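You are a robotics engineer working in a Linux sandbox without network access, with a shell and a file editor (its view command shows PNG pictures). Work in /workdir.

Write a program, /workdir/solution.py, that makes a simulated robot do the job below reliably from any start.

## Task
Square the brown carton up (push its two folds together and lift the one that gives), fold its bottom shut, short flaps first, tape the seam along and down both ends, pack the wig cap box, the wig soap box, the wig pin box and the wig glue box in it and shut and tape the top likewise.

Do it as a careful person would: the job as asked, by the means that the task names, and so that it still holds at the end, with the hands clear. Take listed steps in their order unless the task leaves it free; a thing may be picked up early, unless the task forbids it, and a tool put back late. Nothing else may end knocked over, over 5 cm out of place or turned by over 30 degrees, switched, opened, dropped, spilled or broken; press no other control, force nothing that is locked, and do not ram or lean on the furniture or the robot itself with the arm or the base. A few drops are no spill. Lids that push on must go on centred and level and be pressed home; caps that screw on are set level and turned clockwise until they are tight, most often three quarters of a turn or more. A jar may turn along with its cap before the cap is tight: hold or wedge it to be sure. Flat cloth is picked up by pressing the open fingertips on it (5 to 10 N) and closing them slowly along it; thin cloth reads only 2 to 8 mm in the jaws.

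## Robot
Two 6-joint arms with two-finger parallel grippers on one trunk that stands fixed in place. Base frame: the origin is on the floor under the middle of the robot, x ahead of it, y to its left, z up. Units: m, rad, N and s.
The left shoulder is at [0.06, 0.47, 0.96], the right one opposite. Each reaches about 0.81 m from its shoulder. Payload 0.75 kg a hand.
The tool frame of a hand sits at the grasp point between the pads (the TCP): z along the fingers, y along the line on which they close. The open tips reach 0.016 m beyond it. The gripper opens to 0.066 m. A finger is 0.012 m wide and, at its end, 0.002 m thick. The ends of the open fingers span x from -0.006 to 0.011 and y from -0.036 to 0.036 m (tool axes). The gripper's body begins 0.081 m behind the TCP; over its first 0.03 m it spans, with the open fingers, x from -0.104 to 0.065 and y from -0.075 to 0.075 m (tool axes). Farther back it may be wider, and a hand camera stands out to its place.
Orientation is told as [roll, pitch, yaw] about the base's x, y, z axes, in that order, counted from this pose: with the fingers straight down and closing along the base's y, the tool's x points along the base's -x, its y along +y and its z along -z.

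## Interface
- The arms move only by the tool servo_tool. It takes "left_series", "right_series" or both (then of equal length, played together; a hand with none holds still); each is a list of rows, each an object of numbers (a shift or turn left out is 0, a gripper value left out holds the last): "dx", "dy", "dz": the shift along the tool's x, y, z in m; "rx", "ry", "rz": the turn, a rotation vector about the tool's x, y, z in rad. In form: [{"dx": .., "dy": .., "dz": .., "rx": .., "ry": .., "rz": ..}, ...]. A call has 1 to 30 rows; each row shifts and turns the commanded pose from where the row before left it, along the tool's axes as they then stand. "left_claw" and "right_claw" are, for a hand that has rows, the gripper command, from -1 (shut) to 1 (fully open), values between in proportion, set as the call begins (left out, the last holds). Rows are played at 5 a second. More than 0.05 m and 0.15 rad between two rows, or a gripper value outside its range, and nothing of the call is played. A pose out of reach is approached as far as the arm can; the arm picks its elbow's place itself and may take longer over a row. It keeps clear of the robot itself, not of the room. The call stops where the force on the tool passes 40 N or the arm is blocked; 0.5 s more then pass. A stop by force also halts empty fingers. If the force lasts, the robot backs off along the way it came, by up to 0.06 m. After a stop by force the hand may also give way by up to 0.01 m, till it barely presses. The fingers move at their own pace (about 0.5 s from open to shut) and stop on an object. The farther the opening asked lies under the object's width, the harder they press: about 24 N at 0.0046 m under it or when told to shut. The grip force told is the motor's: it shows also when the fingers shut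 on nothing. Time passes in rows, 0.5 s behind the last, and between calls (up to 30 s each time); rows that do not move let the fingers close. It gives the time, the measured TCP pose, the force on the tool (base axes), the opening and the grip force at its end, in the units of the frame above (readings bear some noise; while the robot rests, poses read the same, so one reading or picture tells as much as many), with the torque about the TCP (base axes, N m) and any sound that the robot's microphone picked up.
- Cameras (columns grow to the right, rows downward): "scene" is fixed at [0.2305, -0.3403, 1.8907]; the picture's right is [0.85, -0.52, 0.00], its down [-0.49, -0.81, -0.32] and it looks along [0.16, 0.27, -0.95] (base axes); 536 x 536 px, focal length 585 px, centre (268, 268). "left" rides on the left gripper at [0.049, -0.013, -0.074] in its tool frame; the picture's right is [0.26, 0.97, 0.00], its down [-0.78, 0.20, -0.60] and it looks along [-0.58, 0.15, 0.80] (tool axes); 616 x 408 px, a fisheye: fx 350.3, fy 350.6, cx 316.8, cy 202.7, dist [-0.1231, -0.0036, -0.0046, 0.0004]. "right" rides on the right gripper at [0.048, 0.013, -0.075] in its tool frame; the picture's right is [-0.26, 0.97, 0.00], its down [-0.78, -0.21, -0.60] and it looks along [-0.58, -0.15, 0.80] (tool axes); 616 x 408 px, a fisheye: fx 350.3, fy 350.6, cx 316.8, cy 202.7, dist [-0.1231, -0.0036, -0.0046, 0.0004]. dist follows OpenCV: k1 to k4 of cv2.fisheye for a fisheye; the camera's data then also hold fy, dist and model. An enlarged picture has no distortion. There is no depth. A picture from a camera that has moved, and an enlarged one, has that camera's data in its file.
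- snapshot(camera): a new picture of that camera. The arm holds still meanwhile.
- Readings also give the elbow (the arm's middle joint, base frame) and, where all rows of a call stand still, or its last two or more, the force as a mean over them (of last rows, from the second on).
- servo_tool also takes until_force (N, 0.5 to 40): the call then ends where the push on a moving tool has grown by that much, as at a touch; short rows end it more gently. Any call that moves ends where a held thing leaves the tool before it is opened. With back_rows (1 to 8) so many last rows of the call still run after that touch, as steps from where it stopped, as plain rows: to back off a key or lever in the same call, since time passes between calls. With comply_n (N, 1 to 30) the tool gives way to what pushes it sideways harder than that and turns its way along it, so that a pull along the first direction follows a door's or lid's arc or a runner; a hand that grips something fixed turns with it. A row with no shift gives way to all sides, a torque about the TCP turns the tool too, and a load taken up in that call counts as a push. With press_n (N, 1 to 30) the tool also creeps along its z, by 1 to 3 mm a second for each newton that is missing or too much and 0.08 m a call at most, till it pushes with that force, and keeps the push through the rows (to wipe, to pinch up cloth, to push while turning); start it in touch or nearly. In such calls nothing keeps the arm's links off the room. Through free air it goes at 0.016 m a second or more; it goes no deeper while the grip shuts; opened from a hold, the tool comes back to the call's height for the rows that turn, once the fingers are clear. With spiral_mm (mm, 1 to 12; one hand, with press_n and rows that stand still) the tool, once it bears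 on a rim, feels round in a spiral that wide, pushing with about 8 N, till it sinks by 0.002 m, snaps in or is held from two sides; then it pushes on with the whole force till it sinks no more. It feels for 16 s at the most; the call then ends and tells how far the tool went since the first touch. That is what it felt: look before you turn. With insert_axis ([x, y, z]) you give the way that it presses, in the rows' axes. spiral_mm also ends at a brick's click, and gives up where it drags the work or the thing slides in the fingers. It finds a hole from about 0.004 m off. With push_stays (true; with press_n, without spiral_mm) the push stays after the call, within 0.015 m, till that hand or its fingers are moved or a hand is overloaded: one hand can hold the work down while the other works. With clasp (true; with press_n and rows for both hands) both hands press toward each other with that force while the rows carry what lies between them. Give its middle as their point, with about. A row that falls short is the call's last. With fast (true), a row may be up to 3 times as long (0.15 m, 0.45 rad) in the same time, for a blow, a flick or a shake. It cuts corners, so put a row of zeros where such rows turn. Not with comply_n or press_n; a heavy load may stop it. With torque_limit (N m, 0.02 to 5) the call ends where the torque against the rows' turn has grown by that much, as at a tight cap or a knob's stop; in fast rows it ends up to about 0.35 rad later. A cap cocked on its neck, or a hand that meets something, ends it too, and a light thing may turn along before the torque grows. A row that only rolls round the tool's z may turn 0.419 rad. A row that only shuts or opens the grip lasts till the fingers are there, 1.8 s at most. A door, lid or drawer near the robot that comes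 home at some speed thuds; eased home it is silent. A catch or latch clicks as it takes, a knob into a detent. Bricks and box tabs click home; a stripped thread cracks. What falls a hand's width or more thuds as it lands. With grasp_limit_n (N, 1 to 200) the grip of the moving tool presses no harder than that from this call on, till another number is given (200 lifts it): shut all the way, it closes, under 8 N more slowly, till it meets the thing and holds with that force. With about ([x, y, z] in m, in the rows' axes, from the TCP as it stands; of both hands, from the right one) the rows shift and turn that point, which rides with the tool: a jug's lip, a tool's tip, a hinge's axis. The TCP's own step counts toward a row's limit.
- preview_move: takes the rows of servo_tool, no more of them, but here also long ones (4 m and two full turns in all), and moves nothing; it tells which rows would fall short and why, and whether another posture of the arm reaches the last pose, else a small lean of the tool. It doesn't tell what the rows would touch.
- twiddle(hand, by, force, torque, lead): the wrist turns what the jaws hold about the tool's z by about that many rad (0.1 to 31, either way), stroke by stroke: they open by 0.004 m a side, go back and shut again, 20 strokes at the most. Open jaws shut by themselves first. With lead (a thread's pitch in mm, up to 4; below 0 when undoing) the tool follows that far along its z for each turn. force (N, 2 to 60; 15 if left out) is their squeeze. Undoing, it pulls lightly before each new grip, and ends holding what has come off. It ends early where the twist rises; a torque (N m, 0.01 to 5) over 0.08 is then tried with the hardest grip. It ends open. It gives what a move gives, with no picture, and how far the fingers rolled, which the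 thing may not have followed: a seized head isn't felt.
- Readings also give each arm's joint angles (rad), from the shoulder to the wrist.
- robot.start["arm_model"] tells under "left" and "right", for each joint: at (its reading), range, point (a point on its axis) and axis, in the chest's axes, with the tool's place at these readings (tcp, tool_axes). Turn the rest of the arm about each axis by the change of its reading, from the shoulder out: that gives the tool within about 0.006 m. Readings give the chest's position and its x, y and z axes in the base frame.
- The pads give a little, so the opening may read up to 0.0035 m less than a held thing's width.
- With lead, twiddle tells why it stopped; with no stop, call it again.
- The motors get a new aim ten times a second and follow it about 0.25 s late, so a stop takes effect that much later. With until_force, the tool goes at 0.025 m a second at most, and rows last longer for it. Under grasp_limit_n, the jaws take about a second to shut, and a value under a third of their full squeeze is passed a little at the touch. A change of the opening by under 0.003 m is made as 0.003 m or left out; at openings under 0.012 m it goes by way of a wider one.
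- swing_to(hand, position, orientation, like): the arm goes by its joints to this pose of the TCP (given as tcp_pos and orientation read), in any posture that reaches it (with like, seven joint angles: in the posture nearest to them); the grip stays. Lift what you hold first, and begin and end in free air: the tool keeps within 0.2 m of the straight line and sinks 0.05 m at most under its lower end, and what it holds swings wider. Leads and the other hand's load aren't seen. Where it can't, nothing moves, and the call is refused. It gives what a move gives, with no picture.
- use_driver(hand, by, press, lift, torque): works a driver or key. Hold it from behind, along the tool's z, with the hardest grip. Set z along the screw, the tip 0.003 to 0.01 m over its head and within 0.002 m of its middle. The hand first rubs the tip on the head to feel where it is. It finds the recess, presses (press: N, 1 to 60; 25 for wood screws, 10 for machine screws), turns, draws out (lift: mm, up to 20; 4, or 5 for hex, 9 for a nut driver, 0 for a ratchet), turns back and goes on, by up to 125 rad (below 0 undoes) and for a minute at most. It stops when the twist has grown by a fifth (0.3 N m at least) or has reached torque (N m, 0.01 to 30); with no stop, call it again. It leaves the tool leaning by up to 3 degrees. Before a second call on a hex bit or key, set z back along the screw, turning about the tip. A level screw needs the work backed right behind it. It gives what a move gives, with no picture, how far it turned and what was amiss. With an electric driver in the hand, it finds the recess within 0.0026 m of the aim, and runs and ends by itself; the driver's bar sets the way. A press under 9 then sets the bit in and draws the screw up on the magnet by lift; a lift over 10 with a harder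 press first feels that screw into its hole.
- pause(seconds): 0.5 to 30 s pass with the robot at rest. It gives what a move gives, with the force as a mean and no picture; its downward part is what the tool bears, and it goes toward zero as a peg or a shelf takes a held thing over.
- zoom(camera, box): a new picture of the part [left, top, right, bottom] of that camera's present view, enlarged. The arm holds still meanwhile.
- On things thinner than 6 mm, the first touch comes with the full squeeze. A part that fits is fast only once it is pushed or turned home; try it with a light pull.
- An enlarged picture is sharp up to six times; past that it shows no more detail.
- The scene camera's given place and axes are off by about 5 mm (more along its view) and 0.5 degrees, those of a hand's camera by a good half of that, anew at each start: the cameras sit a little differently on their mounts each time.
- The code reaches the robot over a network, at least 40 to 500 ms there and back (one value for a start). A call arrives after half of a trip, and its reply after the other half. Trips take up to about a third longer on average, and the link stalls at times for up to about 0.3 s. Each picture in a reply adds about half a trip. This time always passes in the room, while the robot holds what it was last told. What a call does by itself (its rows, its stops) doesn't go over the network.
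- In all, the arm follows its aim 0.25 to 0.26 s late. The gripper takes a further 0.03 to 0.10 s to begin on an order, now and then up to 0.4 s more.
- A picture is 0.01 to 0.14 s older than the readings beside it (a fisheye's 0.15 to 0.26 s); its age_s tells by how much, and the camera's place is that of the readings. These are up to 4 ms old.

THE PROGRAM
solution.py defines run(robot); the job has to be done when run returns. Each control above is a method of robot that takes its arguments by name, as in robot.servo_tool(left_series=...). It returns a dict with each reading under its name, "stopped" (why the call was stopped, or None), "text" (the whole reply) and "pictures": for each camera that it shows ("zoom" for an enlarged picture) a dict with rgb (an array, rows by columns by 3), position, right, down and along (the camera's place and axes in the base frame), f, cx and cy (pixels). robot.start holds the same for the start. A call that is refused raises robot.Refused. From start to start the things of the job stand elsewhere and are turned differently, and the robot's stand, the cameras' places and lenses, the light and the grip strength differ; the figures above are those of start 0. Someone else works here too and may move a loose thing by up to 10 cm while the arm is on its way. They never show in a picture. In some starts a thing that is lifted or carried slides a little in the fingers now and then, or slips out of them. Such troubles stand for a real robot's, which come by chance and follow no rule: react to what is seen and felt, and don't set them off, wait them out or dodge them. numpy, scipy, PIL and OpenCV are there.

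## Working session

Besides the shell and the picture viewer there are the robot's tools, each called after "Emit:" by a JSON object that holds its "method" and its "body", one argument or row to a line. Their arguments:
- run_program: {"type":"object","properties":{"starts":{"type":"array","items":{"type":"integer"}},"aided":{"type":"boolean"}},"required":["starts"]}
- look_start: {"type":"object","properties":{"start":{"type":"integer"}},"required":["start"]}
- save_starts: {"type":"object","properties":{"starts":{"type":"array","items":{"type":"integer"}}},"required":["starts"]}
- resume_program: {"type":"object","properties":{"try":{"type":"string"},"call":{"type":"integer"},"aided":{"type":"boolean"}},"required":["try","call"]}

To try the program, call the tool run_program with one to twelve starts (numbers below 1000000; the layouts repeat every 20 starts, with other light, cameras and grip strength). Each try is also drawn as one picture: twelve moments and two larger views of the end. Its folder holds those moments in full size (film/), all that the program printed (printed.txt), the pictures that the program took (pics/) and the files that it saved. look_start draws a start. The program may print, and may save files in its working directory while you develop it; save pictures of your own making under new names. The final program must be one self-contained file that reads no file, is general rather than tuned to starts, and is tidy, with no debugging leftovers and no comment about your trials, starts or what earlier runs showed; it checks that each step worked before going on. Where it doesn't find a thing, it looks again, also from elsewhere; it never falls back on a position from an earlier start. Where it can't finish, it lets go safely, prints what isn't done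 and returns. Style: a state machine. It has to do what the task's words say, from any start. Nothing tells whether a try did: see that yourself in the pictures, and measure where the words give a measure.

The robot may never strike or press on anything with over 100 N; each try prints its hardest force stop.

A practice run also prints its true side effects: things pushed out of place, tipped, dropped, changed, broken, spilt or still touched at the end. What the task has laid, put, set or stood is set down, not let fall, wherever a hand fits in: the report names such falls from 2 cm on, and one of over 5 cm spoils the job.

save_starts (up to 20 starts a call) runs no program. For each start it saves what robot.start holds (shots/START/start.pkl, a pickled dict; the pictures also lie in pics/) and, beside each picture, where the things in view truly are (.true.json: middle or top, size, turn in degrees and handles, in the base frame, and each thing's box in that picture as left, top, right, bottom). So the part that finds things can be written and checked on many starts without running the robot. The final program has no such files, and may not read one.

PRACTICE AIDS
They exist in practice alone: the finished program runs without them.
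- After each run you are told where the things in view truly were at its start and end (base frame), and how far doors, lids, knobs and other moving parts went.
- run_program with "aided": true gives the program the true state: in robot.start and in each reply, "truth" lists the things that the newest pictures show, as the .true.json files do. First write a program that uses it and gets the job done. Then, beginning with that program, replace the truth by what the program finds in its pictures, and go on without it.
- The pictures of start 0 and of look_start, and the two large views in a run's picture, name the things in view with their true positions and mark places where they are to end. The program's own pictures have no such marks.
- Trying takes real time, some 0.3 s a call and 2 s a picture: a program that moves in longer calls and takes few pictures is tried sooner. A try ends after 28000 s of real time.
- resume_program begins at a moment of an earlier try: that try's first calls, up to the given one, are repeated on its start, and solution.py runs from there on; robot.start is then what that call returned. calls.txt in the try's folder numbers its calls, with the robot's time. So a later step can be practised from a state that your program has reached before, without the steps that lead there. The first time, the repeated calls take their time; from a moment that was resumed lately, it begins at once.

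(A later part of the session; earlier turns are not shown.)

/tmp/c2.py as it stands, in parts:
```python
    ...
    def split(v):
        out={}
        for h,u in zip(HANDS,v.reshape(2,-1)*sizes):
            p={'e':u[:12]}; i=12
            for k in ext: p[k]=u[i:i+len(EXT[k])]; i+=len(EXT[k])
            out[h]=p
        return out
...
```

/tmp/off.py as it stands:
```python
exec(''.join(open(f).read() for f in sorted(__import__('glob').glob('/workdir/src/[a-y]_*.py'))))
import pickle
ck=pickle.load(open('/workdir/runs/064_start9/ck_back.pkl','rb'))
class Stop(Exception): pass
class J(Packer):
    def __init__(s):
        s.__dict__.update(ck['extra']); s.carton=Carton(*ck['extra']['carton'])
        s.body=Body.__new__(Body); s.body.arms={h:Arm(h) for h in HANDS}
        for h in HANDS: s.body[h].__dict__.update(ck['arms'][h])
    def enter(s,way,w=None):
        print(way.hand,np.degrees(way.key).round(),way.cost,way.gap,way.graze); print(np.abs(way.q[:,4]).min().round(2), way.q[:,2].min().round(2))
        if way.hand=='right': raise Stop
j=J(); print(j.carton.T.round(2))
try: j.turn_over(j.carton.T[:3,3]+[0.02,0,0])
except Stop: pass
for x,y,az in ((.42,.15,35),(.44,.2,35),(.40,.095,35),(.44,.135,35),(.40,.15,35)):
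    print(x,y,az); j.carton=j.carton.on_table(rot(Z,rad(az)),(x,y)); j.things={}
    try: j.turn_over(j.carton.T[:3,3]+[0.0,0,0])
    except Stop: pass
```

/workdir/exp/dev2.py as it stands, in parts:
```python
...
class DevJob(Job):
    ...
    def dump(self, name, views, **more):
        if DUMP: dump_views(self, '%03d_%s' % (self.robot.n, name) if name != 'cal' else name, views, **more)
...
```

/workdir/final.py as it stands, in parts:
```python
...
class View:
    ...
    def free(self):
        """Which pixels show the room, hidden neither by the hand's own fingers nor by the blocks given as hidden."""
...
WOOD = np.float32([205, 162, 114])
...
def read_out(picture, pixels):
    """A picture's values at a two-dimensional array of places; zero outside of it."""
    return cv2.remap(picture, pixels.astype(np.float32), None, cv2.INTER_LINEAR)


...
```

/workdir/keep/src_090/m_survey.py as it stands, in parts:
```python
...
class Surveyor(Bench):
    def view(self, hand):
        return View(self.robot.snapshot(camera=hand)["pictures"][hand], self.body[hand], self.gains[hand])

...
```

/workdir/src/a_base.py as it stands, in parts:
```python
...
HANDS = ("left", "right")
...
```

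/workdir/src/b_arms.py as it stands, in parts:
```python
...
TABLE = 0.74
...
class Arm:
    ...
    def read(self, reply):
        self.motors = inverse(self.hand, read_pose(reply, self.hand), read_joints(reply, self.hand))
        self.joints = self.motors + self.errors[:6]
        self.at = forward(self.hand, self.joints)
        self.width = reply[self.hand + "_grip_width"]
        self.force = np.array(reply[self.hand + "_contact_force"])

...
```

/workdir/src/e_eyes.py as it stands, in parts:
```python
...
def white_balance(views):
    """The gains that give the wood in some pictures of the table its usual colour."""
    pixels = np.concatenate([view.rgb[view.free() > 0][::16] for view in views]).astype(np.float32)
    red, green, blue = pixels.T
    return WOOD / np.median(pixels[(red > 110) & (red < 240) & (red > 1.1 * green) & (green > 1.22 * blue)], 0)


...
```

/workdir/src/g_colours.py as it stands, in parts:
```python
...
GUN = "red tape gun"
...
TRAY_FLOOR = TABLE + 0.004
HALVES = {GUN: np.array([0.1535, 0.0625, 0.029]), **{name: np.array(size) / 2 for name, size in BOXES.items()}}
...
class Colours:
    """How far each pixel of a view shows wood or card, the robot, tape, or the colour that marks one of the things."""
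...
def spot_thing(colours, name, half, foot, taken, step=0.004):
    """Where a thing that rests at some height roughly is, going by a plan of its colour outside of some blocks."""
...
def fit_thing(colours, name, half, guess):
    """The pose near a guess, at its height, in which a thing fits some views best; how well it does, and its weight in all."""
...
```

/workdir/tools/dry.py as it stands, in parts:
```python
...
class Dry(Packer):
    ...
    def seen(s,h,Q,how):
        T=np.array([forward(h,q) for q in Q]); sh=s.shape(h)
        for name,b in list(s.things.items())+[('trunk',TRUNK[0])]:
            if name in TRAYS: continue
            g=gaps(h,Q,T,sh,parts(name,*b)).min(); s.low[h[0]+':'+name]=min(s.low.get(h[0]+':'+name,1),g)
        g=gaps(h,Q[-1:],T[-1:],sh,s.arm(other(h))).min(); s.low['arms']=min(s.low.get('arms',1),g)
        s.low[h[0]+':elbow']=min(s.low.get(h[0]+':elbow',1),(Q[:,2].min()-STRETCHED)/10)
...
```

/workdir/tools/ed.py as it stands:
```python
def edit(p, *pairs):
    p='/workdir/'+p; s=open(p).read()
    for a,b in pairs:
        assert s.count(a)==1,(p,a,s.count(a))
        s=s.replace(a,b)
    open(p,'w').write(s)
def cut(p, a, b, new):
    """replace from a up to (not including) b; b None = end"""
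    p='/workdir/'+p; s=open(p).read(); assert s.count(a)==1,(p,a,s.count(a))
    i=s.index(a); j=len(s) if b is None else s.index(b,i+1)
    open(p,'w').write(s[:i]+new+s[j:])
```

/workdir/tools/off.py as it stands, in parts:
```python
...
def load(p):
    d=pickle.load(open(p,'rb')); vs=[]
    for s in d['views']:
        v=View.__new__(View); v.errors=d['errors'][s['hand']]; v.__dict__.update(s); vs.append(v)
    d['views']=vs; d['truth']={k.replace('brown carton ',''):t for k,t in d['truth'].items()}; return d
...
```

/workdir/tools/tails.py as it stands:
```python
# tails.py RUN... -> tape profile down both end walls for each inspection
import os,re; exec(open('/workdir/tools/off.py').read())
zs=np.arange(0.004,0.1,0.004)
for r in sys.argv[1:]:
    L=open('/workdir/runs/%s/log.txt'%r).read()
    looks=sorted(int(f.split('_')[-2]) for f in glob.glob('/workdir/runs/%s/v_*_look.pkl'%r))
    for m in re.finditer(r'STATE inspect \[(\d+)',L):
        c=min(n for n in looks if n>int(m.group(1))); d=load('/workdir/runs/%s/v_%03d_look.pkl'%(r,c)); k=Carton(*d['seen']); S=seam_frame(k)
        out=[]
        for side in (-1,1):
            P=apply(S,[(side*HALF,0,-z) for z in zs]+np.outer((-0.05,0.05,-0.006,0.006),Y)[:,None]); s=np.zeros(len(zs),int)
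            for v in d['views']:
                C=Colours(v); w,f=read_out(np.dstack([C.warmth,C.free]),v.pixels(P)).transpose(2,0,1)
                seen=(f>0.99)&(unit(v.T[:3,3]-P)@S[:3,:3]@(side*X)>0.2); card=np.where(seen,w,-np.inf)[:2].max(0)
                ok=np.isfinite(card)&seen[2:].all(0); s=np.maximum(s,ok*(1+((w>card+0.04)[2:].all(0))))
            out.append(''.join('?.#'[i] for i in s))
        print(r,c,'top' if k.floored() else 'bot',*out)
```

```bash
cd /workdir && cat > /tmp/t.py <<'E'
exec(open('/workdir/tools/off.py').read())
from multiprocessing import Pool
cv2.setNumThreads(1)
def wb1(views):
    top = np.dstack(np.meshgrid(np.arange(0.25, 0.6, 0.005), np.arange(-0.5, 0.6, 0.005), TABLE))
    pixels = np.concatenate([read_out(view.rgb * view.free()[..., None], view.pixels(top)) for view in views]).reshape(-1, 3)
    return WOOD / np.median(pixels[(pixels.max(1) > 110) & (pixels.max(1) < 240)], 0)
def wb3(views): return wb1(views)*np.exp([0.021,0,-0.014])
fs=sorted(glob.glob('/workdir/runs/*/v_cal.pkl')); seen={}
for f in fs: seen[f.split('start')[1].split('/')[0]]=f
def job(f):
    d=load(f); out=[]
    for w in (white_balance,wb1,wb3):
        G={h:w([v for v in d['views'] if v.hand==h]).astype(np.float32) for h in HANDS}
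        for v in d['views']: v.gains=G[v.hand]
        cs=[Colours(v) for v in d['views']]; taken=[]; row=[]
        for n,half in HALVES.items():
            T,q,_=fit_thing(cs,n,half,spot_thing(cs,n,half,TRAY_FLOOR,taken))
            if n==GUN: taken=[(T,half)]
            t=d['truth'].get(n)
            row.append((q,np.linalg.norm((T[:3,3]-t['centre'])[:2])*1000 if t else np.nan))
        out.append(row)
    return out
t0=time.time()
with Pool(2) as p: R=np.array(p.map(job,list(seen.values())))
pickle.dump((list(seen),R),open('/tmp/R.pkl','wb'))
for i in range(3):
    print('variant',i); print(' q', np.nanpercentile(R[:,i,:,0],(0,3,10,50),axis=0).T.round(2).tolist()); print(' err',np.nanpercentile(R[:,i,:,1],(50,90,97,100),axis=0).T.round(1).tolist())
print(time.time()-t0)
E
timeout 570 python3 /tmp/t.py
```

```text
variant 0
 q [[0.19, 0.69, 0.75, 0.9], [0.23, 0.28, 0.33, 0.48], [0.44, 0.57, 0.62, 0.73], [0.15, 0.25, 0.28, 0.38], [0.37, 0.38, 0.46, 0.73]]
 err [[4.3, 10.7, 14.5, 18.2], [3.4, 8.6, 9.7, 24.3], [3.8, 8.2, 10.2, 11.1], [4.5, 19.4, 31.8, 33.1], [3.4, 8.2, 10.6, 13.0]]
variant 1
 q [[0.57, 0.65, 0.73, 0.88], [0.22, 0.26, 0.31, 0.49], [0.52, 0.61, 0.66, 0.75], [0.18, 0.34, 0.36, 0.44], [0.36, 0.43, 0.48, 0.74]]
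 err [[4.3, 10.5, 12.5, 18.2], [4.1, 9.0, 10.1, 26.3], [3.6, 8.2, 10.2, 11.1], [4.1, 9.3, 11.0, 17.6], [3.4, 8.2, 10.7, 12.8]]
variant 2
 q [[0.67, 0.69, 0.77, 0.9], [0.22, 0.27, 0.32, 0.49], [0.48, 0.58, 0.64, 0.73], [0.16, 0.28, 0.3, 0.38], [0.36, 0.41, 0.46, 0.74]]
 err [[4.3, 9.8, 12.5, 18.2], [3.6, 8.3, 9.7, 24.7], [3.5, 8.2, 10.2, 11.1], [4.5, 14.4, 26.6, 33.1], [3.5, 8.2, 10.6, 13.0]]
549.5115311145782
```

```bash
cd /workdir && python3 - <<'E'
exec(open('/workdir/tools/ed.py').read())
edit('src/e_eyes.py',('''    pixels = np.concatenate([view.rgb[view.free() > 0][::16] for view in views]).astype(np.float32)
    red, green, blue = pixels.T
    return WOOD / np.median(pixels[(red > 110) & (red < 240) & (red > 1.1 * green) & (green > 1.22 * blue)], 0)
''','''    top = np.dstack(np.meshgrid(np.arange(0.25, 0.6, 0.005), np.arange(-0.5, 0.6, 0.005), TABLE))
    pixels = np.concatenate([read_out(view.rgb * view.free()[..., None], view.pixels(top)) for view in views]).reshape(-1, 3)
    return WOOD / np.median(pixels[(pixels.max(1) > 110) & (pixels.max(1) < 240)], 0).astype(np.float32)
'''))
E
grep -n "gains\|\.orange\|\.plain\|\.warmth\|\.glare\|\.marks" src/[f-y]_*.py | grep -v "^src/g_colours\|^src/m_survey"; python3 tools/tails.py 105 2>&1 | head -80
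```

```text
src/n_square.py:125:            """Push the flat carton against the pinned left tip, at a height where the right one slips neither over nor under."""
src/q_tape.py:78:            warmth, free = read_out(np.dstack([picture.warmth, picture.free]), picture.view.pixels(points)).transpose(2, 0, 1)
Traceback (most recent call last):
  File "/workdir/tools/tails.py", line 5, in <module>
    L=open('/workdir/runs/%s/log.txt'%r).read()
      ~~~~^^^^^^^^^^^^^^^^^^^^^^^^^^^^^^
FileNotFoundError: [Errno 2] No such file or directory: '/workdir/runs/105/log.txt'
```

```bash
cd /workdir && cat src/q_tape.py
```

```text
# ---------------------------------------------------------------- the tape gun

ROLLER, ROLLER_RADIUS = np.array([0.1415, -0.0505, 0.003]), 0.012
PINCHED = np.array([-0.095, -0.0175, 0.004])
HUNG = np.array([-0.107, -0.02, 0.014])
CHOKED = np.array([-0.046, -0.019, 0.012])
PIVOT = rad(130)
FREE, TRAILS, LEADS = rad([0, 3, -6])
GUN_WEIGHT, SLIDING = 3.0, 0.026
LOOSE, SWIVEL, FIRM, HARDEST = 6, 10, 21, 200
BALANCED = rad(21.3)
HALF = LENGTH / 2 + CARD
END, TOP = HALF + ROLLER_RADIUS, ROLLER_RADIUS
FACING_ENDS = {"left": ((0.12, 0.3, 0.22), (0.08, 0.3, 0.22)), "right": ((-0.16, -0.25, 0.25), (-0.12, -0.28, 0.25))}
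GUN_BALLS = np.array([(141.5, -50.5, z, 12) for z in (-17, 0, 17)] + [(x, -17.5, 0, 17) for x in (-137, -110, -80, -50)]
                     + [(37 + 32 * np.cos(a), 9 + 32 * np.sin(a), z, 22) for a in np.arange(8) * np.pi / 4 for z in (-7, 7)]
                     + [(105, -30, z, 16) for z in (-13, 13)]) / 1000


def gun_hold(pivot, pinch=PINCHED, play=0.0):
    """The tool in the gun's frame, once the gun has swung this far between the fingertips and tipped in its play."""
    return pose(pinch, rot(Z, -play) @ rot(Y, -pivot) @ DOWN) @ pose((0.004 - TIP) * Z)


def gun_raised(G, angle, tilt, pinch, lean=0.0, play=0.0):
    """The tool's pose, tilted by so much, when the gun that lay at G is raised about its roller by an angle."""
    share = angle / (np.pi / 2)
    R = G[:3, :3] @ rot(Y, angle) @ rot(Z, lean * share ** 2)
    edge = ROLLER * [1, 1, 0] - HALVES[GUN] * Z
    drawn = np.array([-np.clip(G[0, 3] - 0.33, 0.07, 0.16), 0.04, 0])
    foot = apply(G, edge + drawn * min(1.6 * share + 0.6 * min(share, 0.45), 1)) + ROLLER_RADIUS * np.sin(angle) * Z
    return pose(foot - R @ edge, R) @ gun_hold(angle + tilt, pinch, play * share ** 2)


def gun_standing(G, pinch, pivot, play=0.0):
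    return gun_raised(G, np.pi / 2, pivot - np.pi / 2, pinch, BALANCED, play)


def gun_on(roller, lean):
    """The gun in a seam's frame (x the way of taping, z up), its handle leaning ahead of the roller."""
    R = rot(Y, lean) @ np.column_stack([-Z, -X, Y])
    return pose(roller - R @ ROLLER, R)


def seam_frame(k):
    return k.T @ pose((HEIGHT / 2 + CARD) * Z, rot(Z, np.pi))


def fit_hold(colours, tool):
    """Pinch, pivot and play of the gun in the fingers, as some views from the other hand show them; and how well they do."""
    covers = [Cover(picture, GUN) for picture in colours]
    steps = np.r_[0.004, 0.002, 0.004, rad(3), rad(2)]

    def weights(values):
        return covered(covers, GUN, tool @ inv(gun_hold(values[3], values[:3], values[4])), HALVES[GUN])

    def polished(values):
        simplex = values / steps + np.r_[np.zeros((1, 5)), np.eye(5)]
        return steps * minimize(lambda v: -weights(v * steps)[0], simplex[0], method="Nelder-Mead",
                                options={"initial_simplex": simplex, "xatol": 0.05, "fatol": np.inf}).x

    tries = sorted((np.array([x, PINCHED[1], z, pivot, 0]) for x in np.arange(-0.12, -0.02, 0.012) for z in (-0.012, 0, 0.012)
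                    for pivot in rad(np.arange(90, 170, 8))), key=lambda values: weights(values)[0])
    best = max(map(polished, tries[-3:]), key=lambda values: weights(values)[0])
    weight, pixels = weights(best)
    return best, weight / (pixels + 300)


def tape_shares(views, k):
    """How much of the tape, which is more orange than the card beside it, shows down the far wall, along the seam and down the near wall."""
    S, colours, shares = seam_frame(k), [Colours(view) for view in views], []
    walls = [(side * X, [(side * HALF, 0, -z) for z in np.linspace(0.008, 0.036, 8)]) for side in (-1, 1)]
    for normal, line in (walls[0], (Z, [(s, 0, 0) for s in np.linspace(-0.1, 0.1, 21)]), walls[1]):
        points, shown = apply(S, line + np.outer((-0.05, 0.05, -0.006, 0.006), Y)[:, None]), False
        for picture in colours:
            warmth, free = read_out(np.dstack([picture.warmth, picture.free]), picture.view.pixels(points)).transpose(2, 0, 1)
            seen = (free > 0.99) & (unit(picture.view.T[:3, 3] - points) @ S[:3, :3] @ normal > 0.2)
            card = np.where(seen, warmth, -np.inf)[:2].max(0)
            shown |= np.isfinite(card) & (seen & (warmth > card + 0.04))[2:].all(0)
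        shares.append(shown.mean())
    return np.array(shares)


class Taper(Folder):

    def carry(self, pivot, pinch, play=FREE):
        self.pivot, self.pinch, self.play = pivot, pinch, play
        self.loads["left"] = np.c_[apply(inv(gun_hold(pivot, pinch, FREE)), GUN_BALLS[:, :3]), GUN_BALLS[:, 3]]

    def grip_handle(self, force, rows=4):
        self.body.grip(rows=rows, limit=force, left=0.0)
        if not 0.016 < self.body["left"].width < 0.03:
            raise Trouble("the fingers aren't on the gun's handle")

    def regrip(self, T, force):
        """Slide the open fingers along the handle of the standing gun, and shut them again."""
        self.body.grip(rows=2, left=SLIDING)
        self.gcheck("open")
        self.body.move(0.08, left=T)
        self.gcheck("slid")
        jammed = abs(self.body["left"].width - SLIDING) > 0.0012
        self.grip_handle(force)
        if jammed:
            raise Trouble("the handle has jammed in the fingers")

    def fetch_gun(self):
        """Pinch the handle, lift the gun till it hangs, stand it on its roller and take it again close to the roll."""
        G = self.things[GUN][0]
        rising = [shifted(gun_raised(G, s * np.pi / 2, s ** 2 * (PIVOT - np.pi / 2), PINCHED), 0.05 * s ** 4 * Z) for s in np.linspace(0, 1, 9)]
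        self.enter(choose("left", [(0, 0, [shifted(rising[0], 0.07 * Z)] + rising)], hand_balls("left", 0.05), self.fixed(but=[GUN]),
                          None, self.body["left"].joints), 0.05)
        self.body.move(0.08, left=shifted(rising[0], 0.033 * Z))
        if not self.stays(GUN, "left"):
            raise Trouble("the tape gun has been moved")
        self.body.move(0.08, left=rising[0])
        self.body.settle("left")
        self.grip_handle(FIRM)
        self.gcheck("gripped")
        del self.things[GUN]
        self.carry(PIVOT, HUNG)
        self.body.move(0.12, push={"left": np.outer(np.linspace(1, GUN_WEIGHT, 8), Z)}, left=rising[1:])
        self.gcheck("lifted")
        self.grip_handle(LOOSE, 5)
        self.gcheck("hangs")
        self.grip_handle(FIRM, 1)
        standing = gun_standing(G, HUNG, PIVOT)
        self.body.move(0.08, push={"left": [GUN_WEIGHT * Z, 0 * Z]}, left=[shifted(standing, 0.02 * Z), standing])
        self.gcheck("stands")
        self.regrip(gun_standing(G, CHOKED, PIVOT), HARDEST)
        self.carry(PIVOT, CHOKED)
        self.body.move(0.1, push={"left": GUN_WEIGHT * Z}, left=shifted(self.body["left"].goal, 0.04 * Z))
        self.gcheck("lifted")

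    def measure_gun(self):
        """Show the gun to the right hand's camera from two sides, to find how it sits in the fingers."""
        left, axes = self.body["left"], seam_frame(self.carton)[:3, :3]
        self.enter(choose("left", [(0, 0, [self.gun_at(-0.03, 0.08, 0, FREE)])], self.shape("left"), self.fixed(), None, left.joints))
        for bearings in ((35, 75), (25, 60)):
            views = []
            for a in rad(bearings):
                self.watch("right", apply(left.at @ inv(gun_hold(self.pivot, self.pinch)), 0.02 * X),
                           [axes @ [r * np.cos(a), r * np.sin(a), z] for r, z in ((0.28, 0.1), (0.28, 0.04), (0.24, 0.15))])
                views += self.views("right")
                views[-1].hidden = []
            values, quality = fit_hold([Colours(view) for view in views], left.at)
            self.hcheck(views, values, quality)
            if quality > 0.6:
                return self.carry(values[3], values[:3], values[4])
        raise Trouble("the gun doesn't show in the left hand")

    def return_gun(self):
        """Stand the gun on its roller, take it again far up the handle and lay it down where it lay."""
        G = self.gun_home
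        standing = gun_standing(G, self.pinch, self.pivot, 0.8 * self.play)
        sliding = [gun_standing(G, PINCHED + 0.006 * Z, pivot) for pivot in (PIVOT, rad(110))]
        sinking = [gun_raised(G, rad(angle), rad(tilt), PINCHED + 0.006 * Z * angle / 90, BALANCED)
                   for angle, tilt in ((77, 33), (64, 46), (52, 38), (40, 28), (27, 18), (13, 8), (0, 0))]
        path = [shifted(standing, 0.05 * Z), standing] + sliding + sinking
        self.enter(choose("left", [(0, 0, path)], hand_balls("left", 0.03), self.fixed(), None, self.body["left"].joints))
        self.gcheck("above")
        self.body.move(0.06, push={"left": [GUN_WEIGHT * Z, 0 * Z]}, left=[shifted(standing, 0.012 * Z), shifted(standing, -0.003 * Z)])
        self.gcheck("stands")
        self.regrip(sliding, FIRM)
        self.carry(rad(110), PINCHED)
        self.gcheck("shut")
        self.body.move(0.1, push={"left": Z}, left=sinking[:2])
        self.gcheck("tilted")
        self.grip_handle(SWIVEL, 1)
        self.body.move(0.12, left=sinking[2:])
        self.gcheck("lies")
        self.body.grip(rows=2, limit=HARDEST, left=0.045)
        self.loads["left"], self.things[GUN] = NO_LOAD, (G, HALVES[GUN])
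        self.body.move(0.12, push={"left": 0 * Z}, left=shifted(sinking[-1], 0.08 * Z))
        self.gcheck("left")

    def hold_flaps(self, along=0.07):
        """Press both long flaps flat with the open fingertips of the right hand."""
        S = seam_frame(self.carton)
        options = []
        for lean in (25, 35, 45):
            for flip in (1, -1):
                R = rot(Y, rad(lean)) @ aim(-Z, flip * Y)
                options.append(((lean, flip), ((lean - 35) / 20) ** 2, [S @ tip_pose(along * X + z * Z, R, 0.005 * np.sign(-R[2, 0])) for z in (0.075, 0.04, 0.0)]))
        way = choose("right", options, hand_balls("right", 0.052), self.fixed(), None, self.body["right"].joints)
        self.enter(way, 0.052)
        self.body.move(0.06, push={"right": [0 * Z, -9 * Z]}, right=[way.path[1], shifted(way.path[2], 0.005 * Z)])
        self.check("holds")
        if self.body["right"].miss()[2] > 0.008:
            raise Trouble("the long flaps don't go down")

    def hold_side(self):
        """Move the right hand out of the gun's way, and pin the carton down beside the seam."""
        S = seam_frame(self.carton)
        lane = [(S @ pose([0.1, 0, 0.15]), np.array([0.25, 0.032, 0.15]))]
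        options = []
        for out in (20, 30, 40, 50):
            for ahead in (0, 15, 30, 45):
                for spin in range(0, 360, 45):
                    R = rot(Y, rad(ahead)) @ rot(X, rad(-out)) @ DOWN @ rot(Z, rad(spin))
                    side = S @ tip_pose(np.array([0.06, 0.058, 0.0]), R)
                    options.append(((out, ahead, spin), (out / 50) ** 2 + (ahead / 60) ** 2, [shifted(side, 0.03 * Z), side]))
        way = choose("right", options, hand_balls("right", 0), self.fixed() + lane, None, self.body["right"].joints, 0.03)
        self.body.move(0.08, right=shifted(self.body["right"].goal, 0.03 * Z), push={"right": 0 * Z})
        self.body.move(0.12, {"right": 0.0}, right=way.path[0])
        self.body.move(0.05, right=shifted(way.path[1], 0.004 * Z), push={"right": -9 * Z})

    def gun_at(self, s, z, lean, play):
        """The left hand's pose that puts the roller's axle at a place along the seam and over the carton's top."""
        return seam_frame(self.carton) @ gun_on(np.array([s, 0, z]), rad(lean)) @ gun_hold(self.pivot, self.pinch, play)

    def roll(self, *stations, speed=0.05):
        """Take the roller through stations (s, z, lean, play, push along, push down); tells what was heard."""
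        ahead = seam_frame(self.carton)[:3, 0]
        self.body.move(speed, rows=2, left=[self.gun_at(*at[:4]) for at in stations],
                       push={"left": [(GUN_WEIGHT - at[5]) * Z + at[4] * ahead for at in stations]})
        self.gcheck(str(np.round(stations[-1], 3).tolist()))
        if np.linalg.norm(self.body["left"].miss()) > 0.011 or not 0.016 < self.body["left"].width < 0.0265:
            raise Trouble("the roller has caught on something")
        return str(self.body.reply.get("heard"))

    def tape_wall(self, way, start, end, lean, play):
        """Press the roller on an end wall and roll it from one height to another; gives where along the seam it was sent.

        Tape that takes is heard to rip off the roll; a silent stroke is made again, with more pressure.
        """
        arm, ahead = self.body["left"], seam_frame(self.carton)[:3, 0]

        def press(z, speed=0.05):
            return "rip" in self.roll((s, z, lean, play, way * 3.5, 0), speed=speed), -way * arm.miss() @ ahead

        least, taken = arm.width, False
        for s in way * (np.arange(0, 0.037, 0.006) - END - 0.004):
            rips, lag = press(start)
            least, taken = min(least, arm.width), taken or rips
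            if (taken and lag > -0.0005) or arm.width > least + 0.0014 or lag > 0.0055:
                break
        for again in range(3):
            s += way * min(0.005, 0.008 - lag)
            if again:
                self.roll(*[(s - way * 0.017, z, lean, play, 0, 0) for z in (end, start)])
                press(start)
            rips, lag = press(end, 0.03)
            if rips:
                break
        return s

    def run_tape(self):
        """Roll the tape up the far wall, along the seam and down the near wall, and cut it there."""
        self.roll((-END - 0.02, 0.02, 0, FREE, 0, 0), (-END - 0.02, -0.043, 0, FREE, 0, 0), speed=0.08)
        self.tape_wall(1, -0.043, -0.004, 10, TRAILS)
        self.roll((-END, 0.002, 6, FREE, 0, 0), (-END, 0.022, 6, FREE, 0, 0), (0.02 - HALF, 0.022, 6, FREE, 0, 0))
        self.roll((0.02 - HALF, TOP, 8, FREE, 0, 6))
        self.roll((0.012 - HALF, TOP, 8, FREE, 0, 6))
        self.roll((-0.075, TOP, 8, FREE, 0, 7))
        self.roll((-0.045, TOP, 8, FREE, 0, 7))
        self.hold_side()
        for s in (0.0, 0.05, HALF - 0.01):
            self.roll((s, TOP, 8, FREE, 0, 6.5))
        self.roll((HALF - 0.01, TOP + 0.015, 15, FREE, 0, 0), (END + 0.012, TOP + 0.008, 54, FREE, 0, 0), speed=0.1)
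        self.roll((END + 0.012, -0.019, 54, FREE, 0, 0))
        s = self.tape_wall(-1, -0.019, -0.044, 52, LEADS)
        for lean in (44, 38, 32):
            if "snap" in self.roll((s, -0.044, lean, LEADS, -3.5, 0), speed=0.1):
                break

    def lift_gun(self):
        """Take the roller off the carton from wherever it is, and far enough up to part tape that still runs to it."""
        G = inv(seam_frame(self.carton)) @ self.body["left"].at @ inv(gun_hold(self.pivot, self.pinch))
        s, _, z = apply(G, ROLLER)
        lean = np.degrees(np.arctan2(-G[0, 0], -G[2, 0]))
        out = np.sign(s) * (END + 0.035) if z < 0.005 and abs(s) > 0.07 else s
        stations = ((out, z + 0.005, lean), (out, max(z, 0.03), min(lean, 20)), (np.clip(s, -HALF, HALF), 0.08 if z < -0.02 else 0.125, 5))
        self.body.move(0.1, left=[self.gun_at(*at, FREE) for at in stations], push={"left": np.tile(GUN_WEIGHT * Z, (3, 1))})

    def view_ends(self):
        """Look straight at each end wall, so that no finger is in the way."""
        k, views = self.carton, []
        for hand in HANDS:
            wall = apply(seam_frame(k), (-SIDE[hand] * HALF, 0, -0.025))
            with suppress(Cramped):
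                self.watch(hand, wall, k.T[:3, 3] + FACING_ENDS[hand] - wall)
                views += self.views(hand)
        return views

    def lay_tape(self):
        """Hold the long flaps down with the right hand and tape them with the left."""
        stations = ((-END - 0.03, 0.03, 0, FREE), (-END - 0.03, -0.045, 0, FREE), (0, TOP, 8, FREE), (END, TOP, 8, FREE), (END, -0.05, 52, LEADS))
        way = choose("left", [(0, 0, [self.gun_at(*at) for at in stations])], self.shape("left"), self.fixed(), None, self.body["left"].joints)
        self.enter(way)
        self.hold_flaps()
        self.carton = self.carton.folded(WALLS, np.pi / 2)
        try:
            self.run_tape()
        finally:
            self.lift_gun()
        self.body.move(0.08, right=shifted(self.body["right"].goal, 0.06 * Z), push={"right": 0 * Z})
```

```bash
cd /workdir && python3 tools/tails.py $(ls runs | grep ^105_) 2>&1 | head -80; cat src/s_job.py; cat src/r_pack.py
```

```text
105_start51 267 bot ###########............. ################........
105_start51 592 top ######################## ########################
105_start58 250 bot #################....... ################........
105_start58 642 top ################???????? ########################
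105_start60 263 bot ....############........ ........................
105_start60 356 bot ###############......... ################........
105_start60 754 top ######################## ########################
105_start64 261 bot ###########............. ###############.........
105_start64 552 top ...........############# ...............#########
105_start64 645 top ######################## ########################
105_start65 259 bot ###########............. ################........
105_start65 585 top ######################## ########################
105_start71 259 bot #############....??????? ################........
105_start71 608 top ######################## .#######################
105_start72 239 bot ###############......... ###############.........
105_start72 562 top ######################## ########################
105_start83 255 bot ################........ ################........
105_start83 656 top ######################## ########################
105_start86 263 bot ........................ ........................
105_start86 357 bot ###############......... ################........
105_start86 695 top ######################## ########################
105_start90 249 bot ###############......... ###############.........
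105_start90 609 top ######################## ########################
105_start93 257 bot ###############......... ###############.........
105_start93 587 top ######################## ########################


# ---------------------------------------------------------------- the job as a state machine

TAPING, PACKING = ((0.39, 0.105), SEAM, (0.018, rad(9))), ((0.39, 0.0), rad(3), (0.02, rad(6)))
PATIENCE = {"survey": 2, "look": 45, "drag": 3, "square_up": 6, "stand_up": 3, "shift": 7, "short_flaps": 4, "tuck_in": 3, "long_flaps": 4,
            "fetch": 5, "tape": 3, "put_back": 6, "inspect": 6, "turn_over": 6, "spread": 4, "pack": 10, "count": 10,
            "set_down": 4, "retreat": 12}


class Job(Packer):
    """Each state is a method that does one step and names the next state; a step that fails leads to "retreat"."""

    def __init__(self, robot):
        super().__init__(robot)
        self.taped, self.unpacked, self.visits = 0, list(BOXES), Counter()
        self.state, self.cramped, self.gun_astray = "survey", False, False

    def may(self, state):
        return self.visits[state, self.taped] < PATIENCE[state]

    def run(self):
        trouble = None
        while self.state != "done" and self.may(self.state):
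            state = self.state
            self.visits[state, self.taped] += 1
            self.entering(state)
            try:
                self.state = getattr(self, state)() or "look"
            except (Trouble, self.robot.Refused) as error:
                trouble, self.cramped, self.state = error, isinstance(error, Cramped), "retreat"
                self.note("TROUBLE", error)
        if self.state != "done":
            self.give_up(trouble)

    def give_up(self, trouble):
        """Put down what is held, take the hands clear and tell what is left to do."""
        for step in (self.retreat, self.set_down, self.put_back, self.clear_hands):
            try:
                step()
            except (Trouble, self.robot.Refused) as error:
                trouble = error
        left = ["shutting and taping the bottom"][self.taped:] + ["packing the " + name for name in self.unpacked]
        left += ["shutting and taping the top"] * (self.taped < 2) + ["putting the tape gun back"] * self.gun_astray
        print("Stopped before %r (last trouble: %s). Not done: %s." % (self.state, trouble, ", ".join(left)))

    def clear_hands(self):
        for hand in HANDS:
            if self.carton and not self.holds(hand):
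                self.park(hand)

    def station(self):
        """The place and heading at which the standing carton is to be worked on next, and how far off it may be."""
        place, heading, slack = PACKING if self.carton.floored() and self.unpacked else TAPING
        return self.free_place(place, heading), heading, np.array(slack) / (2 if self.cramped else 1)

    def next_step(self):
        """The state that the carton, as last seen, calls for."""
        k = self.carton
        if abs(k.T[2, 1]) > 0.9:
            if k.corner < rad(12) and self.flat_shift().any() and self.may("drag"):
                return "drag"
            return "square_up" if k.corner < rad(76) else "stand_up"
        if not k.stands():
            return "turn_over"
        if self.taped == 2:
            return "done"
        place, heading, slack = self.station()
        if ((np.linalg.norm(k.T[:2, 3] - place), abs(k.heading() - heading)) > slack).any() and self.may("shift"):
            return "shift"
        if self.taped and not k.floored():
            return "turn_over"
        long, short = k.flaps[[4, 6]], k.flaps[[5, 7]]
        if k.floored() and self.unpacked:
            return "spread" if long.max() > rad(-22) and self.may("spread") else "pack"
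        if long.min() > rad(33):
            return "fetch"
        tucks, folds = self.visits["tuck_in", self.taped], self.visits["long_flaps", self.taped]
        level = short.min() > rad(83 if tucks < 2 else 74)
        if long.max() > rad(43) or level and (folds <= tucks or not self.may("tuck_in")):
            return "long_flaps"
        if long.max() > rad(14):
            return "spread"
        return "tuck_in" if short.min() > rad(35) else "short_flaps"

    # ---- the states

    def survey(self):
        self.take_stock()

    def look(self):
        self.find_carton()
        state, self.cramped = self.next_step(), False
        return state

    def drag(self):
        self.drag_flat()

    def square_up(self):
        self.square(self.visits["square_up", 0] - 1)

    def stand_up(self):
        self.turn_up(self.free_place(*TAPING[:2]))

    def shift(self):
        self.shift_carton(*self.station()[:2])

    def short_flaps(self):
        self.fold(SHORT)

    def tuck_in(self):
        self.tuck(30 if self.visits["tuck_in", self.taped] > 1 else 18)

    def long_flaps(self):
        self.fold(LONG)

    def fetch(self):
        self.search(GUN)
        if not self.gun_astray:
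            self.gun_home = self.things[GUN][0]
        self.fetch_gun()
        self.gun_astray = True
        self.measure_gun()
        if abs(self.pivot - PIVOT) > rad(14) or abs(self.pinch[0] - CHOKED[0]) > 0.018:
            raise Trouble("the gun sits badly in the fingers")
        return "put_back" if self.taped == 2 else "tape"

    def tape(self):
        self.lay_tape()
        return "put_back"

    def put_back(self):
        if self.holds("left"):
            with suppress(Trouble):
                self.measure_gun()
            self.return_gun()
            self.search(GUN)
            far, turn = gap(self.things[GUN][0], self.gun_home)
            self.gun_astray = bool(far > 0.04 or turn > rad(25))
        return "inspect"

    def inspect(self):
        views = self.find_carton(FACING_ENDS)
        shares = tape_shares(views, self.carton) * self.carton.stands()
        ends = 0.8 if self.visits["tape", self.taped] < 2 else 0.55
        self.note("tape", shares)
        if shares[1] > 0.4:
            self.carton, self.maybe = self.carton.folded(WALLS, np.pi / 2), []
            if shares.min() < ends:
                shares = tape_shares(views + self.view_ends(), self.carton)
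                self.note("tape again", shares)
        if (shares > (ends, 0.85, ends)).all():
            self.taped = 2 if self.carton.floored() else 1
        return "fetch" if self.taped == 2 and self.gun_astray else self.next_step()

    def turn_over(self):
        self.tip_over(self.free_place(*TAPING[:2]) + [0.01, 0])

    def spread(self):
        self.spread_flaps()

    def pack(self):
        name = self.unpacked[0]
        self.search(name)
        self.pick_box(name)
        self.stow_box(name)
        return "count"

    def count(self):
        """Glare can hide a box in the carton, so one that was let go inside also counts if it shows nowhere outside."""
        name = self.unpacked[0]
        if self.lies_inside(name) or (name not in self.fumbled and not self.shows(name)):
            self.unpacked.remove(name)
        self.follow_carton("left")
        return self.next_step() if self.unpacked else "look"

    def set_down(self):
        if self.holds("right"):
            self.return_box()

    def retreat(self):
        if self.carton is None:
            return "survey"
        self.body.ease(*HANDS)
        boxed = self.holds("right")
        for hand in HANDS:
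            if self.holds(hand) and self.body[hand].width < 0.014:
                self.loads[hand] = NO_LOAD
            self.draw_back(hand)
        if self.holds("left"):
            return "put_back"
        return "set_down" if self.holds("right") else "count" if boxed else "look"


def run(robot):
    Job(robot).run()


# ---------------------------------------------------------------- turning the carton over and packing it

CLASP, CLASP_SPAN = 8.0, 0.052
SLOTS = dict(zip(BOXES, ((0.0, 0.0), (0.067, 0.0), (-0.065, 0.0), (0.0, 0.034))))
FLOOR = CARD - HEIGHT / 2
SPREAD, GENTLE = rad(-35), 10


def box_hold(size, lean, roll):
    """The tool in the frame of a box (x across it, y along it), leaning toward the box's -y and rolled toward its -x."""
    R = rot(Y, -roll) @ rot(X, lean) @ aim(-Z, -X)
    return tip_pose(np.array([0, 0.008, size[2] / 2 - 0.014]), R)


def box_rim(size):
    return np.array([(i, j, h) for i in (-1, 1) for j in (-1, 0, 1) for h in (-1, 1)]) * size / 2


class Packer(Taper):

    def shift_carton(self, place, heading):
        """Take the standing carton by two opposite corners, each between the open fingers of a hand, and slide it to a place."""
        k = self.carton
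        lag = rad(5) + np.clip(0.15 * (heading - k.heading()), -rad(3), rad(3))
        goal = pose([place[0], place[1], k.T[2, 3]], rot(Z, heading + lag))
        self.maybe += [k.at(blend(k.T, goal, 0.5)), k.at(goal)]
        stops = [(k, 0.03)] + [(k.at(blend(k.T, goal, share)), 0) for share in np.linspace(0, 1, 5)] + [(k.at(goal), 0.03)]
        height = np.clip(TABLE + 0.075 - k.T[2, 3], -0.02, 0.025)
        scene = [([], state.blocks()) for state, _ in stops]

        def contact(hand, state, out, slant, bearing, spin):
            side = np.clip(bearing - state.heading(), rad(25), rad(68))
            inward = -SIDE[hand] * np.array([np.cos(side), np.sin(side), 0])
            between = SIDE[hand] * np.array([HALF - 0.028 * np.sin(side), WIDTH / 2 + CARD - 0.028 * np.cos(side), 0]) + height * Z
            fingers = inward * np.cos(slant) - Z * np.sin(slant)
            R = aim(fingers, np.cross(Z, fingers)) @ rot(Z, spin)
            return state.T @ tip_pose(between - out * inward, R, 0.005 * np.sign(inward @ R[:, 0]))

        ways = {}
        for hand in HANDS:
            keys = [(slant, bearing, spin) for slant in (30, 40, 50) for bearing in (60, 80) for spin in (0, 180)]
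            options = [(key, ((key[0] - 40) / 20) ** 2, [contact(hand, *stop, *rad(key)) for stop in stops]) for key in keys]
            ways[hand] = choose(hand, options, hand_balls(hand, 0.06), self.fixed(), lambda key: scene, self.body[hand].joints)
        for way in ways.values():
            self.enter(way, 0.06)
        squeeze = [unit((b[:3, 3] - a[:3, 3]) * [1, 1, 0]) * 3.0 for a, b in zip(ways["left"].path, ways["right"].path)]
        self.body.move(0.05, push={hand: SIDE[hand] * squeeze[1] for hand in HANDS}, **{hand: way.path[1] for hand, way in ways.items()})
        self.check("clasped")
        self.body.move(0.08, push={hand: SIDE[hand] * np.array(squeeze[2:-1]) for hand in HANDS}, **{hand: way.path[2:-1] for hand, way in ways.items()})
        self.check("slid")
        self.body.move(0.08, push={hand: 0 * Z for hand in HANDS}, **{hand: way.path[-1] for hand, way in ways.items()})
        self.carton = k.at(goal @ pose(R=rot(Z, -lag)))

    def tip_over(self, place):
        """Clasp the long walls and give the taped carton a quarter turn, on its way from upside down to upright.

        The left fingertips bear head-on, so that they grip and drive; the right one bears aslant, so that it slides.
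        """
        k = self.carton
        across, middle = k.T[:3, 1], np.array([0, 0, -0.016])
        turns, lifts = rad([0, 0, 0, 15, 30, 45, 60, 75, 90, 90, 90]), [0, 0, 0.012, 0.018, 0.02, 0.02, 0.02, 0.02, 0.016, 0, 0]

        def stages(sense):
            return [(k.on_table(k.T[:3, :3] @ rot(Y, sense * turn), k.T[:2, 3] + (place - k.T[:2, 3]) * turn / turns[-1], lift), sense * turn, out)
                    for turn, lift, out in zip(turns, lifts, [0.025] + [0] * 9 + [0.025])]

        def contact(state, hand, R, out):
            edge = 0.005 * np.sign(-SIDE[hand] * across @ R[:, 0])
            return tip_pose(apply(state.T, middle + SIDE[hand] * (WIDTH / 2 + CARD + out) * Y), R, edge)

        def driver(turn, slant, begin):
            fingers = -across * np.cos(slant) - Z * np.sin(slant)
            return rot(across, turn - begin) @ aim(fingers, np.cross(Z, fingers))

        def prop(turn, slant, aside, spin):
            fingers = rot(Z, aside) @ across * np.cos(slant) - Z * np.sin(slant)
            return aim(fingers, np.cross(Z, fingers)) @ rot(Z, spin)

        def plan(hand, axes, width, keys, stops):
            scene = [([], state.blocks()) for state, _, _ in stops]
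            options = [(key, cost, [contact(state, hand, axes(turn, *rad(key)), out) for state, turn, out in stops]) for key, cost in keys]
            return choose(hand, options, hand_balls(hand, width), self.fixed(), lambda key: scene, self.body[hand].joints)

        stops = {sense: stages(sense) for sense in (1, -1) if sense * k.T[2, 0] < 0.5}
        drivers = {sense: plan("left", driver, CLASP_SPAN, [((8, sense * begin), 0) for begin in (60, 75, 90)], stops[sense]) for sense in stops}
        sense = min(drivers, key=lambda sense: drivers[sense].cost)
        props = [((slant, aside, spin), ((slant - 40) / 25) ** 2 + (aside / 20) ** 2) for slant in (35, 45, 55) for aside in (0, -12, -24) for spin in (0, 180)]
        ways = {"left": drivers[sense], "right": plan("right", prop, 0.0, props, stops[sense])}
        self.enter(ways["left"], CLASP_SPAN)
        self.enter(ways["right"], 0.0)
        turned = stops[sense][-1][0]
        self.maybe.append(turned if k.stands() else turned.flipped().facing(SEAM))

        def run(speed, stretch, push=None):
            self.body.move(speed, push=push, **{hand: way.path[stretch] for hand, way in ways.items()})
            self.check(str(stretch))

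        run(0.04, 1, {hand: -SIDE[hand] * CLASP * across for hand in HANDS})
        run(0.1, slice(2, -2))
        run(0.04, -2)
        run(0.08, -1, {hand: 0 * Z for hand in HANDS})
        self.carton = self.maybe[-1]

    def spread_flaps(self):
        """Bend both long flaps outward, to make room for the hand."""
        k = self.carton
        ways = {}
        for hand, angle in (("right", k.flaps[4]), ("left", k.flaps[6])):
            inside = np.minimum((WIDTH / 2 - FLAP * np.sin(angle) - 0.014, FLAP * np.cos(max(angle, 0)) - 0.014), (0.045, 0.05))
            stations = np.array([(inside[0] - 0.005, 0.115), inside, (0.085, 0.048), (0.115, 0.035), (0.13, 0.012), (0.132, 0.11)])
            tips = [np.array([0, SIDE[hand] * y, HEIGHT / 2 + z]) for y, z in stations]
            options = [((out, along, spin), ((out - 20) / 20) ** 2 + (along / 40) ** 2,
                        [k.T @ tip_pose(tip, rot(X, -SIDE[hand] * rad(out)) @ rot(Y, rad(along)) @ DOWN @ rot(Z, rad(spin))) for tip in tips])
                       for out in (15, 25) for along in (-30, -15, 0) for spin in (90, 270)]
            mate = [arm_blocks("right", q, 0) for q in ways["right"].q] if ways else [[]] * len(stations)
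            scene = [(k.blocks(but=[("front", "upper"), ("back", "upper")]) + blocks, []) for blocks in mate]
            ways[hand] = choose(hand, options, hand_balls(hand, 0), self.fixed(), lambda key: scene, self.body[hand].joints)
        for way in ways.values():
            self.enter(way, 0.0)
        self.body.move(0.1, **{hand: way.path[1] for hand, way in ways.items()})
        self.check("inside")
        self.body.move(0.07, **{hand: way.path[2:5] for hand, way in ways.items()})
        self.check("spread")
        self.body.move(0.12, **{hand: way.path[5] for hand, way in ways.items()})
        self.carton = k.folded(("front", "back"), SPREAD)

    def pick_box(self, name):
        """Take a box by its long sides and lift it."""
        size, arm = 2 * self.things[name][1][[1, 0, 2]], self.body["right"]
        width = min(size[0] + 0.022, JAW)
        options = [((lean, roll), ((lean - 18) / 15) ** 2 + (roll / 12) ** 2,
                    [shifted(self.things[name][0] @ pose(R=rot(Z, turn)) @ box_hold(size, rad(lean), rad(roll)), rise * Z) for rise in (0.06, 0)])
                   for turn in rad([90, -90]) for lean in (18, 26, 34) for roll in (-22, -15, -8, 0, 8, 15, 22)]
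        trunk = [(T, half + 0.008) for T, half in TRUNK]
        self.pick = choose("right", options, hand_balls("right", width), trunk + self.carton.blocks(), None, arm.joints)
        self.enter(self.pick, width)
        self.body.move(0.08, right=shifted(self.pick.path[1], 0.026 * Z))
        self.body.settle("right", tries=1)
        if not self.stays(name, "right"):
            raise Trouble("the %s has been moved" % name)
        self.fumbled.add(name)
        self.body.move(0.05, right=self.pick.path[1])
        if arm.miss()[2] > 0.006:
            raise Trouble("the fingers have come down on the %s" % name)
        self.bcheck(name, "down")
        self.body.grip(rows=5, limit=GENTLE, right=0.0)
        if not size[0] - 0.007 < arm.width < size[0] / np.cos(rad(self.pick.key[1])) + 0.006:
            self.body.grip(rows=2, right=width)
            raise Trouble("the fingers aren't on the long sides of the %s" % name)
        del self.things[name]
        self.size, corners = size, box_rim(size)
        self.loads["right"] = np.c_[apply(inv(box_hold(size, rad(self.pick.key[0]), 0)), corners - 0.006 * np.sign(corners)), np.full(len(corners), 0.006)]
        self.body.move(0.12, right=self.pick.path[0])
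        self.bcheck(name, "lifted")

    def release_box(self):
        self.body.grip(rows=2, right=self.body["right"].width + 0.012)
        self.loads["right"] = NO_LOAD

    def return_box(self):
        """Set the held box down where it was taken."""
        self.enter(self.pick)
        self.body.move(0.06, right=shifted(self.pick.path[1], 0.002 * Z))
        self.release_box()
        self.body.move(0.12, right=self.pick.path[0])

    def stow_box(self, name):
        """Lower the held box into the middle of the carton, move it over to its place and let go once it has swung level there."""
        size, (slot, level), k, pick = self.size, SLOTS[name], self.carton, self.pick
        aside = min(WIDTH / 2 - size[1] / 2 - 0.011, 0.018)
        roll = np.sign(slot) * rad(22)

        def held(x, y, z, lean, roll=0.0, swung=False):
            hold = box_hold(size, rad(lean if swung else pick.key[0]), 0)
            R = box_hold(size, rad(lean), roll)[:3, :3] @ hold[:3, :3].T
            return k.T @ pose([x, y, FLOOR + z - (box_rim(size) @ R[2]).min()], R) @ hold

        def lowering(lean, more):
            inside = [held(0, aside, 0.07, lean + more / 4), held(slot * 0.9, aside, 0.045, lean, roll)] if slot else [held(0, aside, level + 0.035, lean + more / 6)]
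            return [held(0, 0, 0.185, lean + more), held(0, aside / 2, 0.12, lean + more * 0.7)] + inside + [held(slot, aside, level + 0.004, lean, roll, True)]

        options = [((lean, more), ((lean - pick.key[0]) / 12) ** 2 + (more / 15) ** 2, lowering(lean, more)) for lean in (10, 14, 18, 22, 26) for more in (0, 8, 16)]
        scene = [(k.blocks(), [])] * len(options[0][2])
        way = choose("right", options, hand_balls("right", size[0]), self.fixed(), lambda key: scene, self.body["right"].joints, 0.012)
        self.enter(way)
        self.bcheck(name, "over")
        self.body.move(0.1, right=way.path[1:-1])
        self.bcheck(name, "in")
        if np.linalg.norm(self.body["right"].miss()) > 0.012:
            raise Trouble("the %s has caught on the carton" % name)
        self.body.move(0.06, right=way.path[-1])
        self.bcheck(name, "low")
        self.release_box()
        self.fumbled.discard(name)
        self.bcheck(name, "let go")
        self.body.move(0.15, right=way.path[-2::-1])
        self.bcheck(name, "out")

    def lies_inside(self, name):
        """Whether a look from above shows a box in the carton."""
        k = self.carton
        self.watch("right", k.T[:3, 3], [(0, -0.04, 0.3), (-0.03, -0.07, 0.3), (0, -0.1, 0.28)])
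        if not self.found(name, [Colours(view) for view in self.views("right")], TRAY_FLOOR + SLOTS[name][1]):
            return False
        inside = distances(self.things[name][0][:3, 3], [(k.T, np.array([LENGTH, WIDTH, 2 * HEIGHT]) / 2)]) < 0
        if inside:
            del self.things[name]
        return inside
```

```bash
cd /workdir && cat tools/build.py && python3 tools/build.py final.py && wc final.py && python3 -c "
import ast,sys
src=open('final.py').read(); t=ast.parse(src)
import collections
loads=collections.Counter()
for n in ast.walk(t):
    if isinstance(n,ast.Name) and isinstance(n.ctx,ast.Load): loads[n.id]+=1
    if isinstance(n,ast.Attribute) and isinstance(n.ctx,ast.Load): loads[n.attr]+=1
    if isinstance(n,ast.Constant) and isinstance(n.value,str): loads[n.value]+=1
for n in ast.walk(t):
    if isinstance(n,(ast.FunctionDef,ast.ClassDef)) and not loads[n.name] and not n.name.startswith('__'): print('unused def',n.name)
    if isinstance(n,ast.Attribute) and isinstance(n.ctx,ast.Store) and not loads[n.attr]: print('unused attr',n.attr,n.lineno)
    if isinstance(n,ast.FunctionDef):
        st={m.id for m in ast.walk(n) if isinstance(m,ast.Name) and isinstance(m.ctx,ast.Store)}|{a.arg for a in n.args.args}
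        ld={m.id for m in ast.walk(n) if isinstance(m,ast.Name) and isinstance(m.ctx,ast.Load)}
        u=st-ld-{'_','self'}
        if u: print('unused local',n.name,u)
for n in t.body:
    if isinstance(n,ast.Assign):
        for m in ast.walk(n):
            if isinstance(m,ast.Name) and isinstance(m.ctx,ast.Store) and not loads[m.id]: print('unused const',m.id)
    if isinstance(n,(ast.Import,ast.ImportFrom)):
        for a in n.names:
            if not loads[a.asname or a.name]: print('unused import',a.name)
print('longest',sorted(len(l) for l in src.splitlines())[-12:], sum(len(l)>140 for l in src.splitlines()))
"; grep -n "#" final.py | grep -v -- "----" | head; grep -n "print\|open(" final.py
```

```text
# final build: src/[a-y]_*.py without the dev hooks -> OUT (default final.py)
import sys,glob,ast,re
src=''.join(open(f).read() for f in sorted(glob.glob('/workdir/src/[a-y]_*.py')))
HOOKS={'note','check','gcheck','bcheck','tcheck','kcheck','hcheck','dump','entering'}
drop=set()
for node in ast.walk(ast.parse(src)):
    if isinstance(node,ast.Expr) and isinstance(node.value,ast.Call) and isinstance(node.value.func,ast.Attribute) and node.value.func.attr in HOOKS and getattr(node.value.func.value,'id','')=='self':
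        drop|=set(range(node.lineno,node.end_lineno+1))
out=''.join(l for i,l in enumerate(src.splitlines(True),1) if i not in drop)
out=re.sub(r'\n{4,}','\n\n\n',out)
compile(out,'solution.py','exec')
assert not re.search(r'self\.(%s)\('%'|'.join(HOOKS),out)
open(sys.argv[1] if len(sys.argv)>1 else '/workdir/final.py','w').write(out)
print(len(out.splitlines()),'lines')
2270 lines
  2270  15145 116904 final.py
unused local arm_balls {'hand'}
unused local prop {'turn'}
longest [152, 153, 153, 155, 157, 157, 160, 160, 164, 165, 166, 166] 33
1290:# for each attempt: the buckling force, and how far under the fold's hinge the right tip is to bear
1292:# the corner's angle, the lower long wall's tilt, and the share of the buckling force
1463:# a long flap's angle, the fingertip's reach from the hinge, and the push that this takes inward and downward
2121:        print("Stopped before %r (last trouble: %s). Not done: %s." % (self.state, trouble, ", ".join(left)))
```

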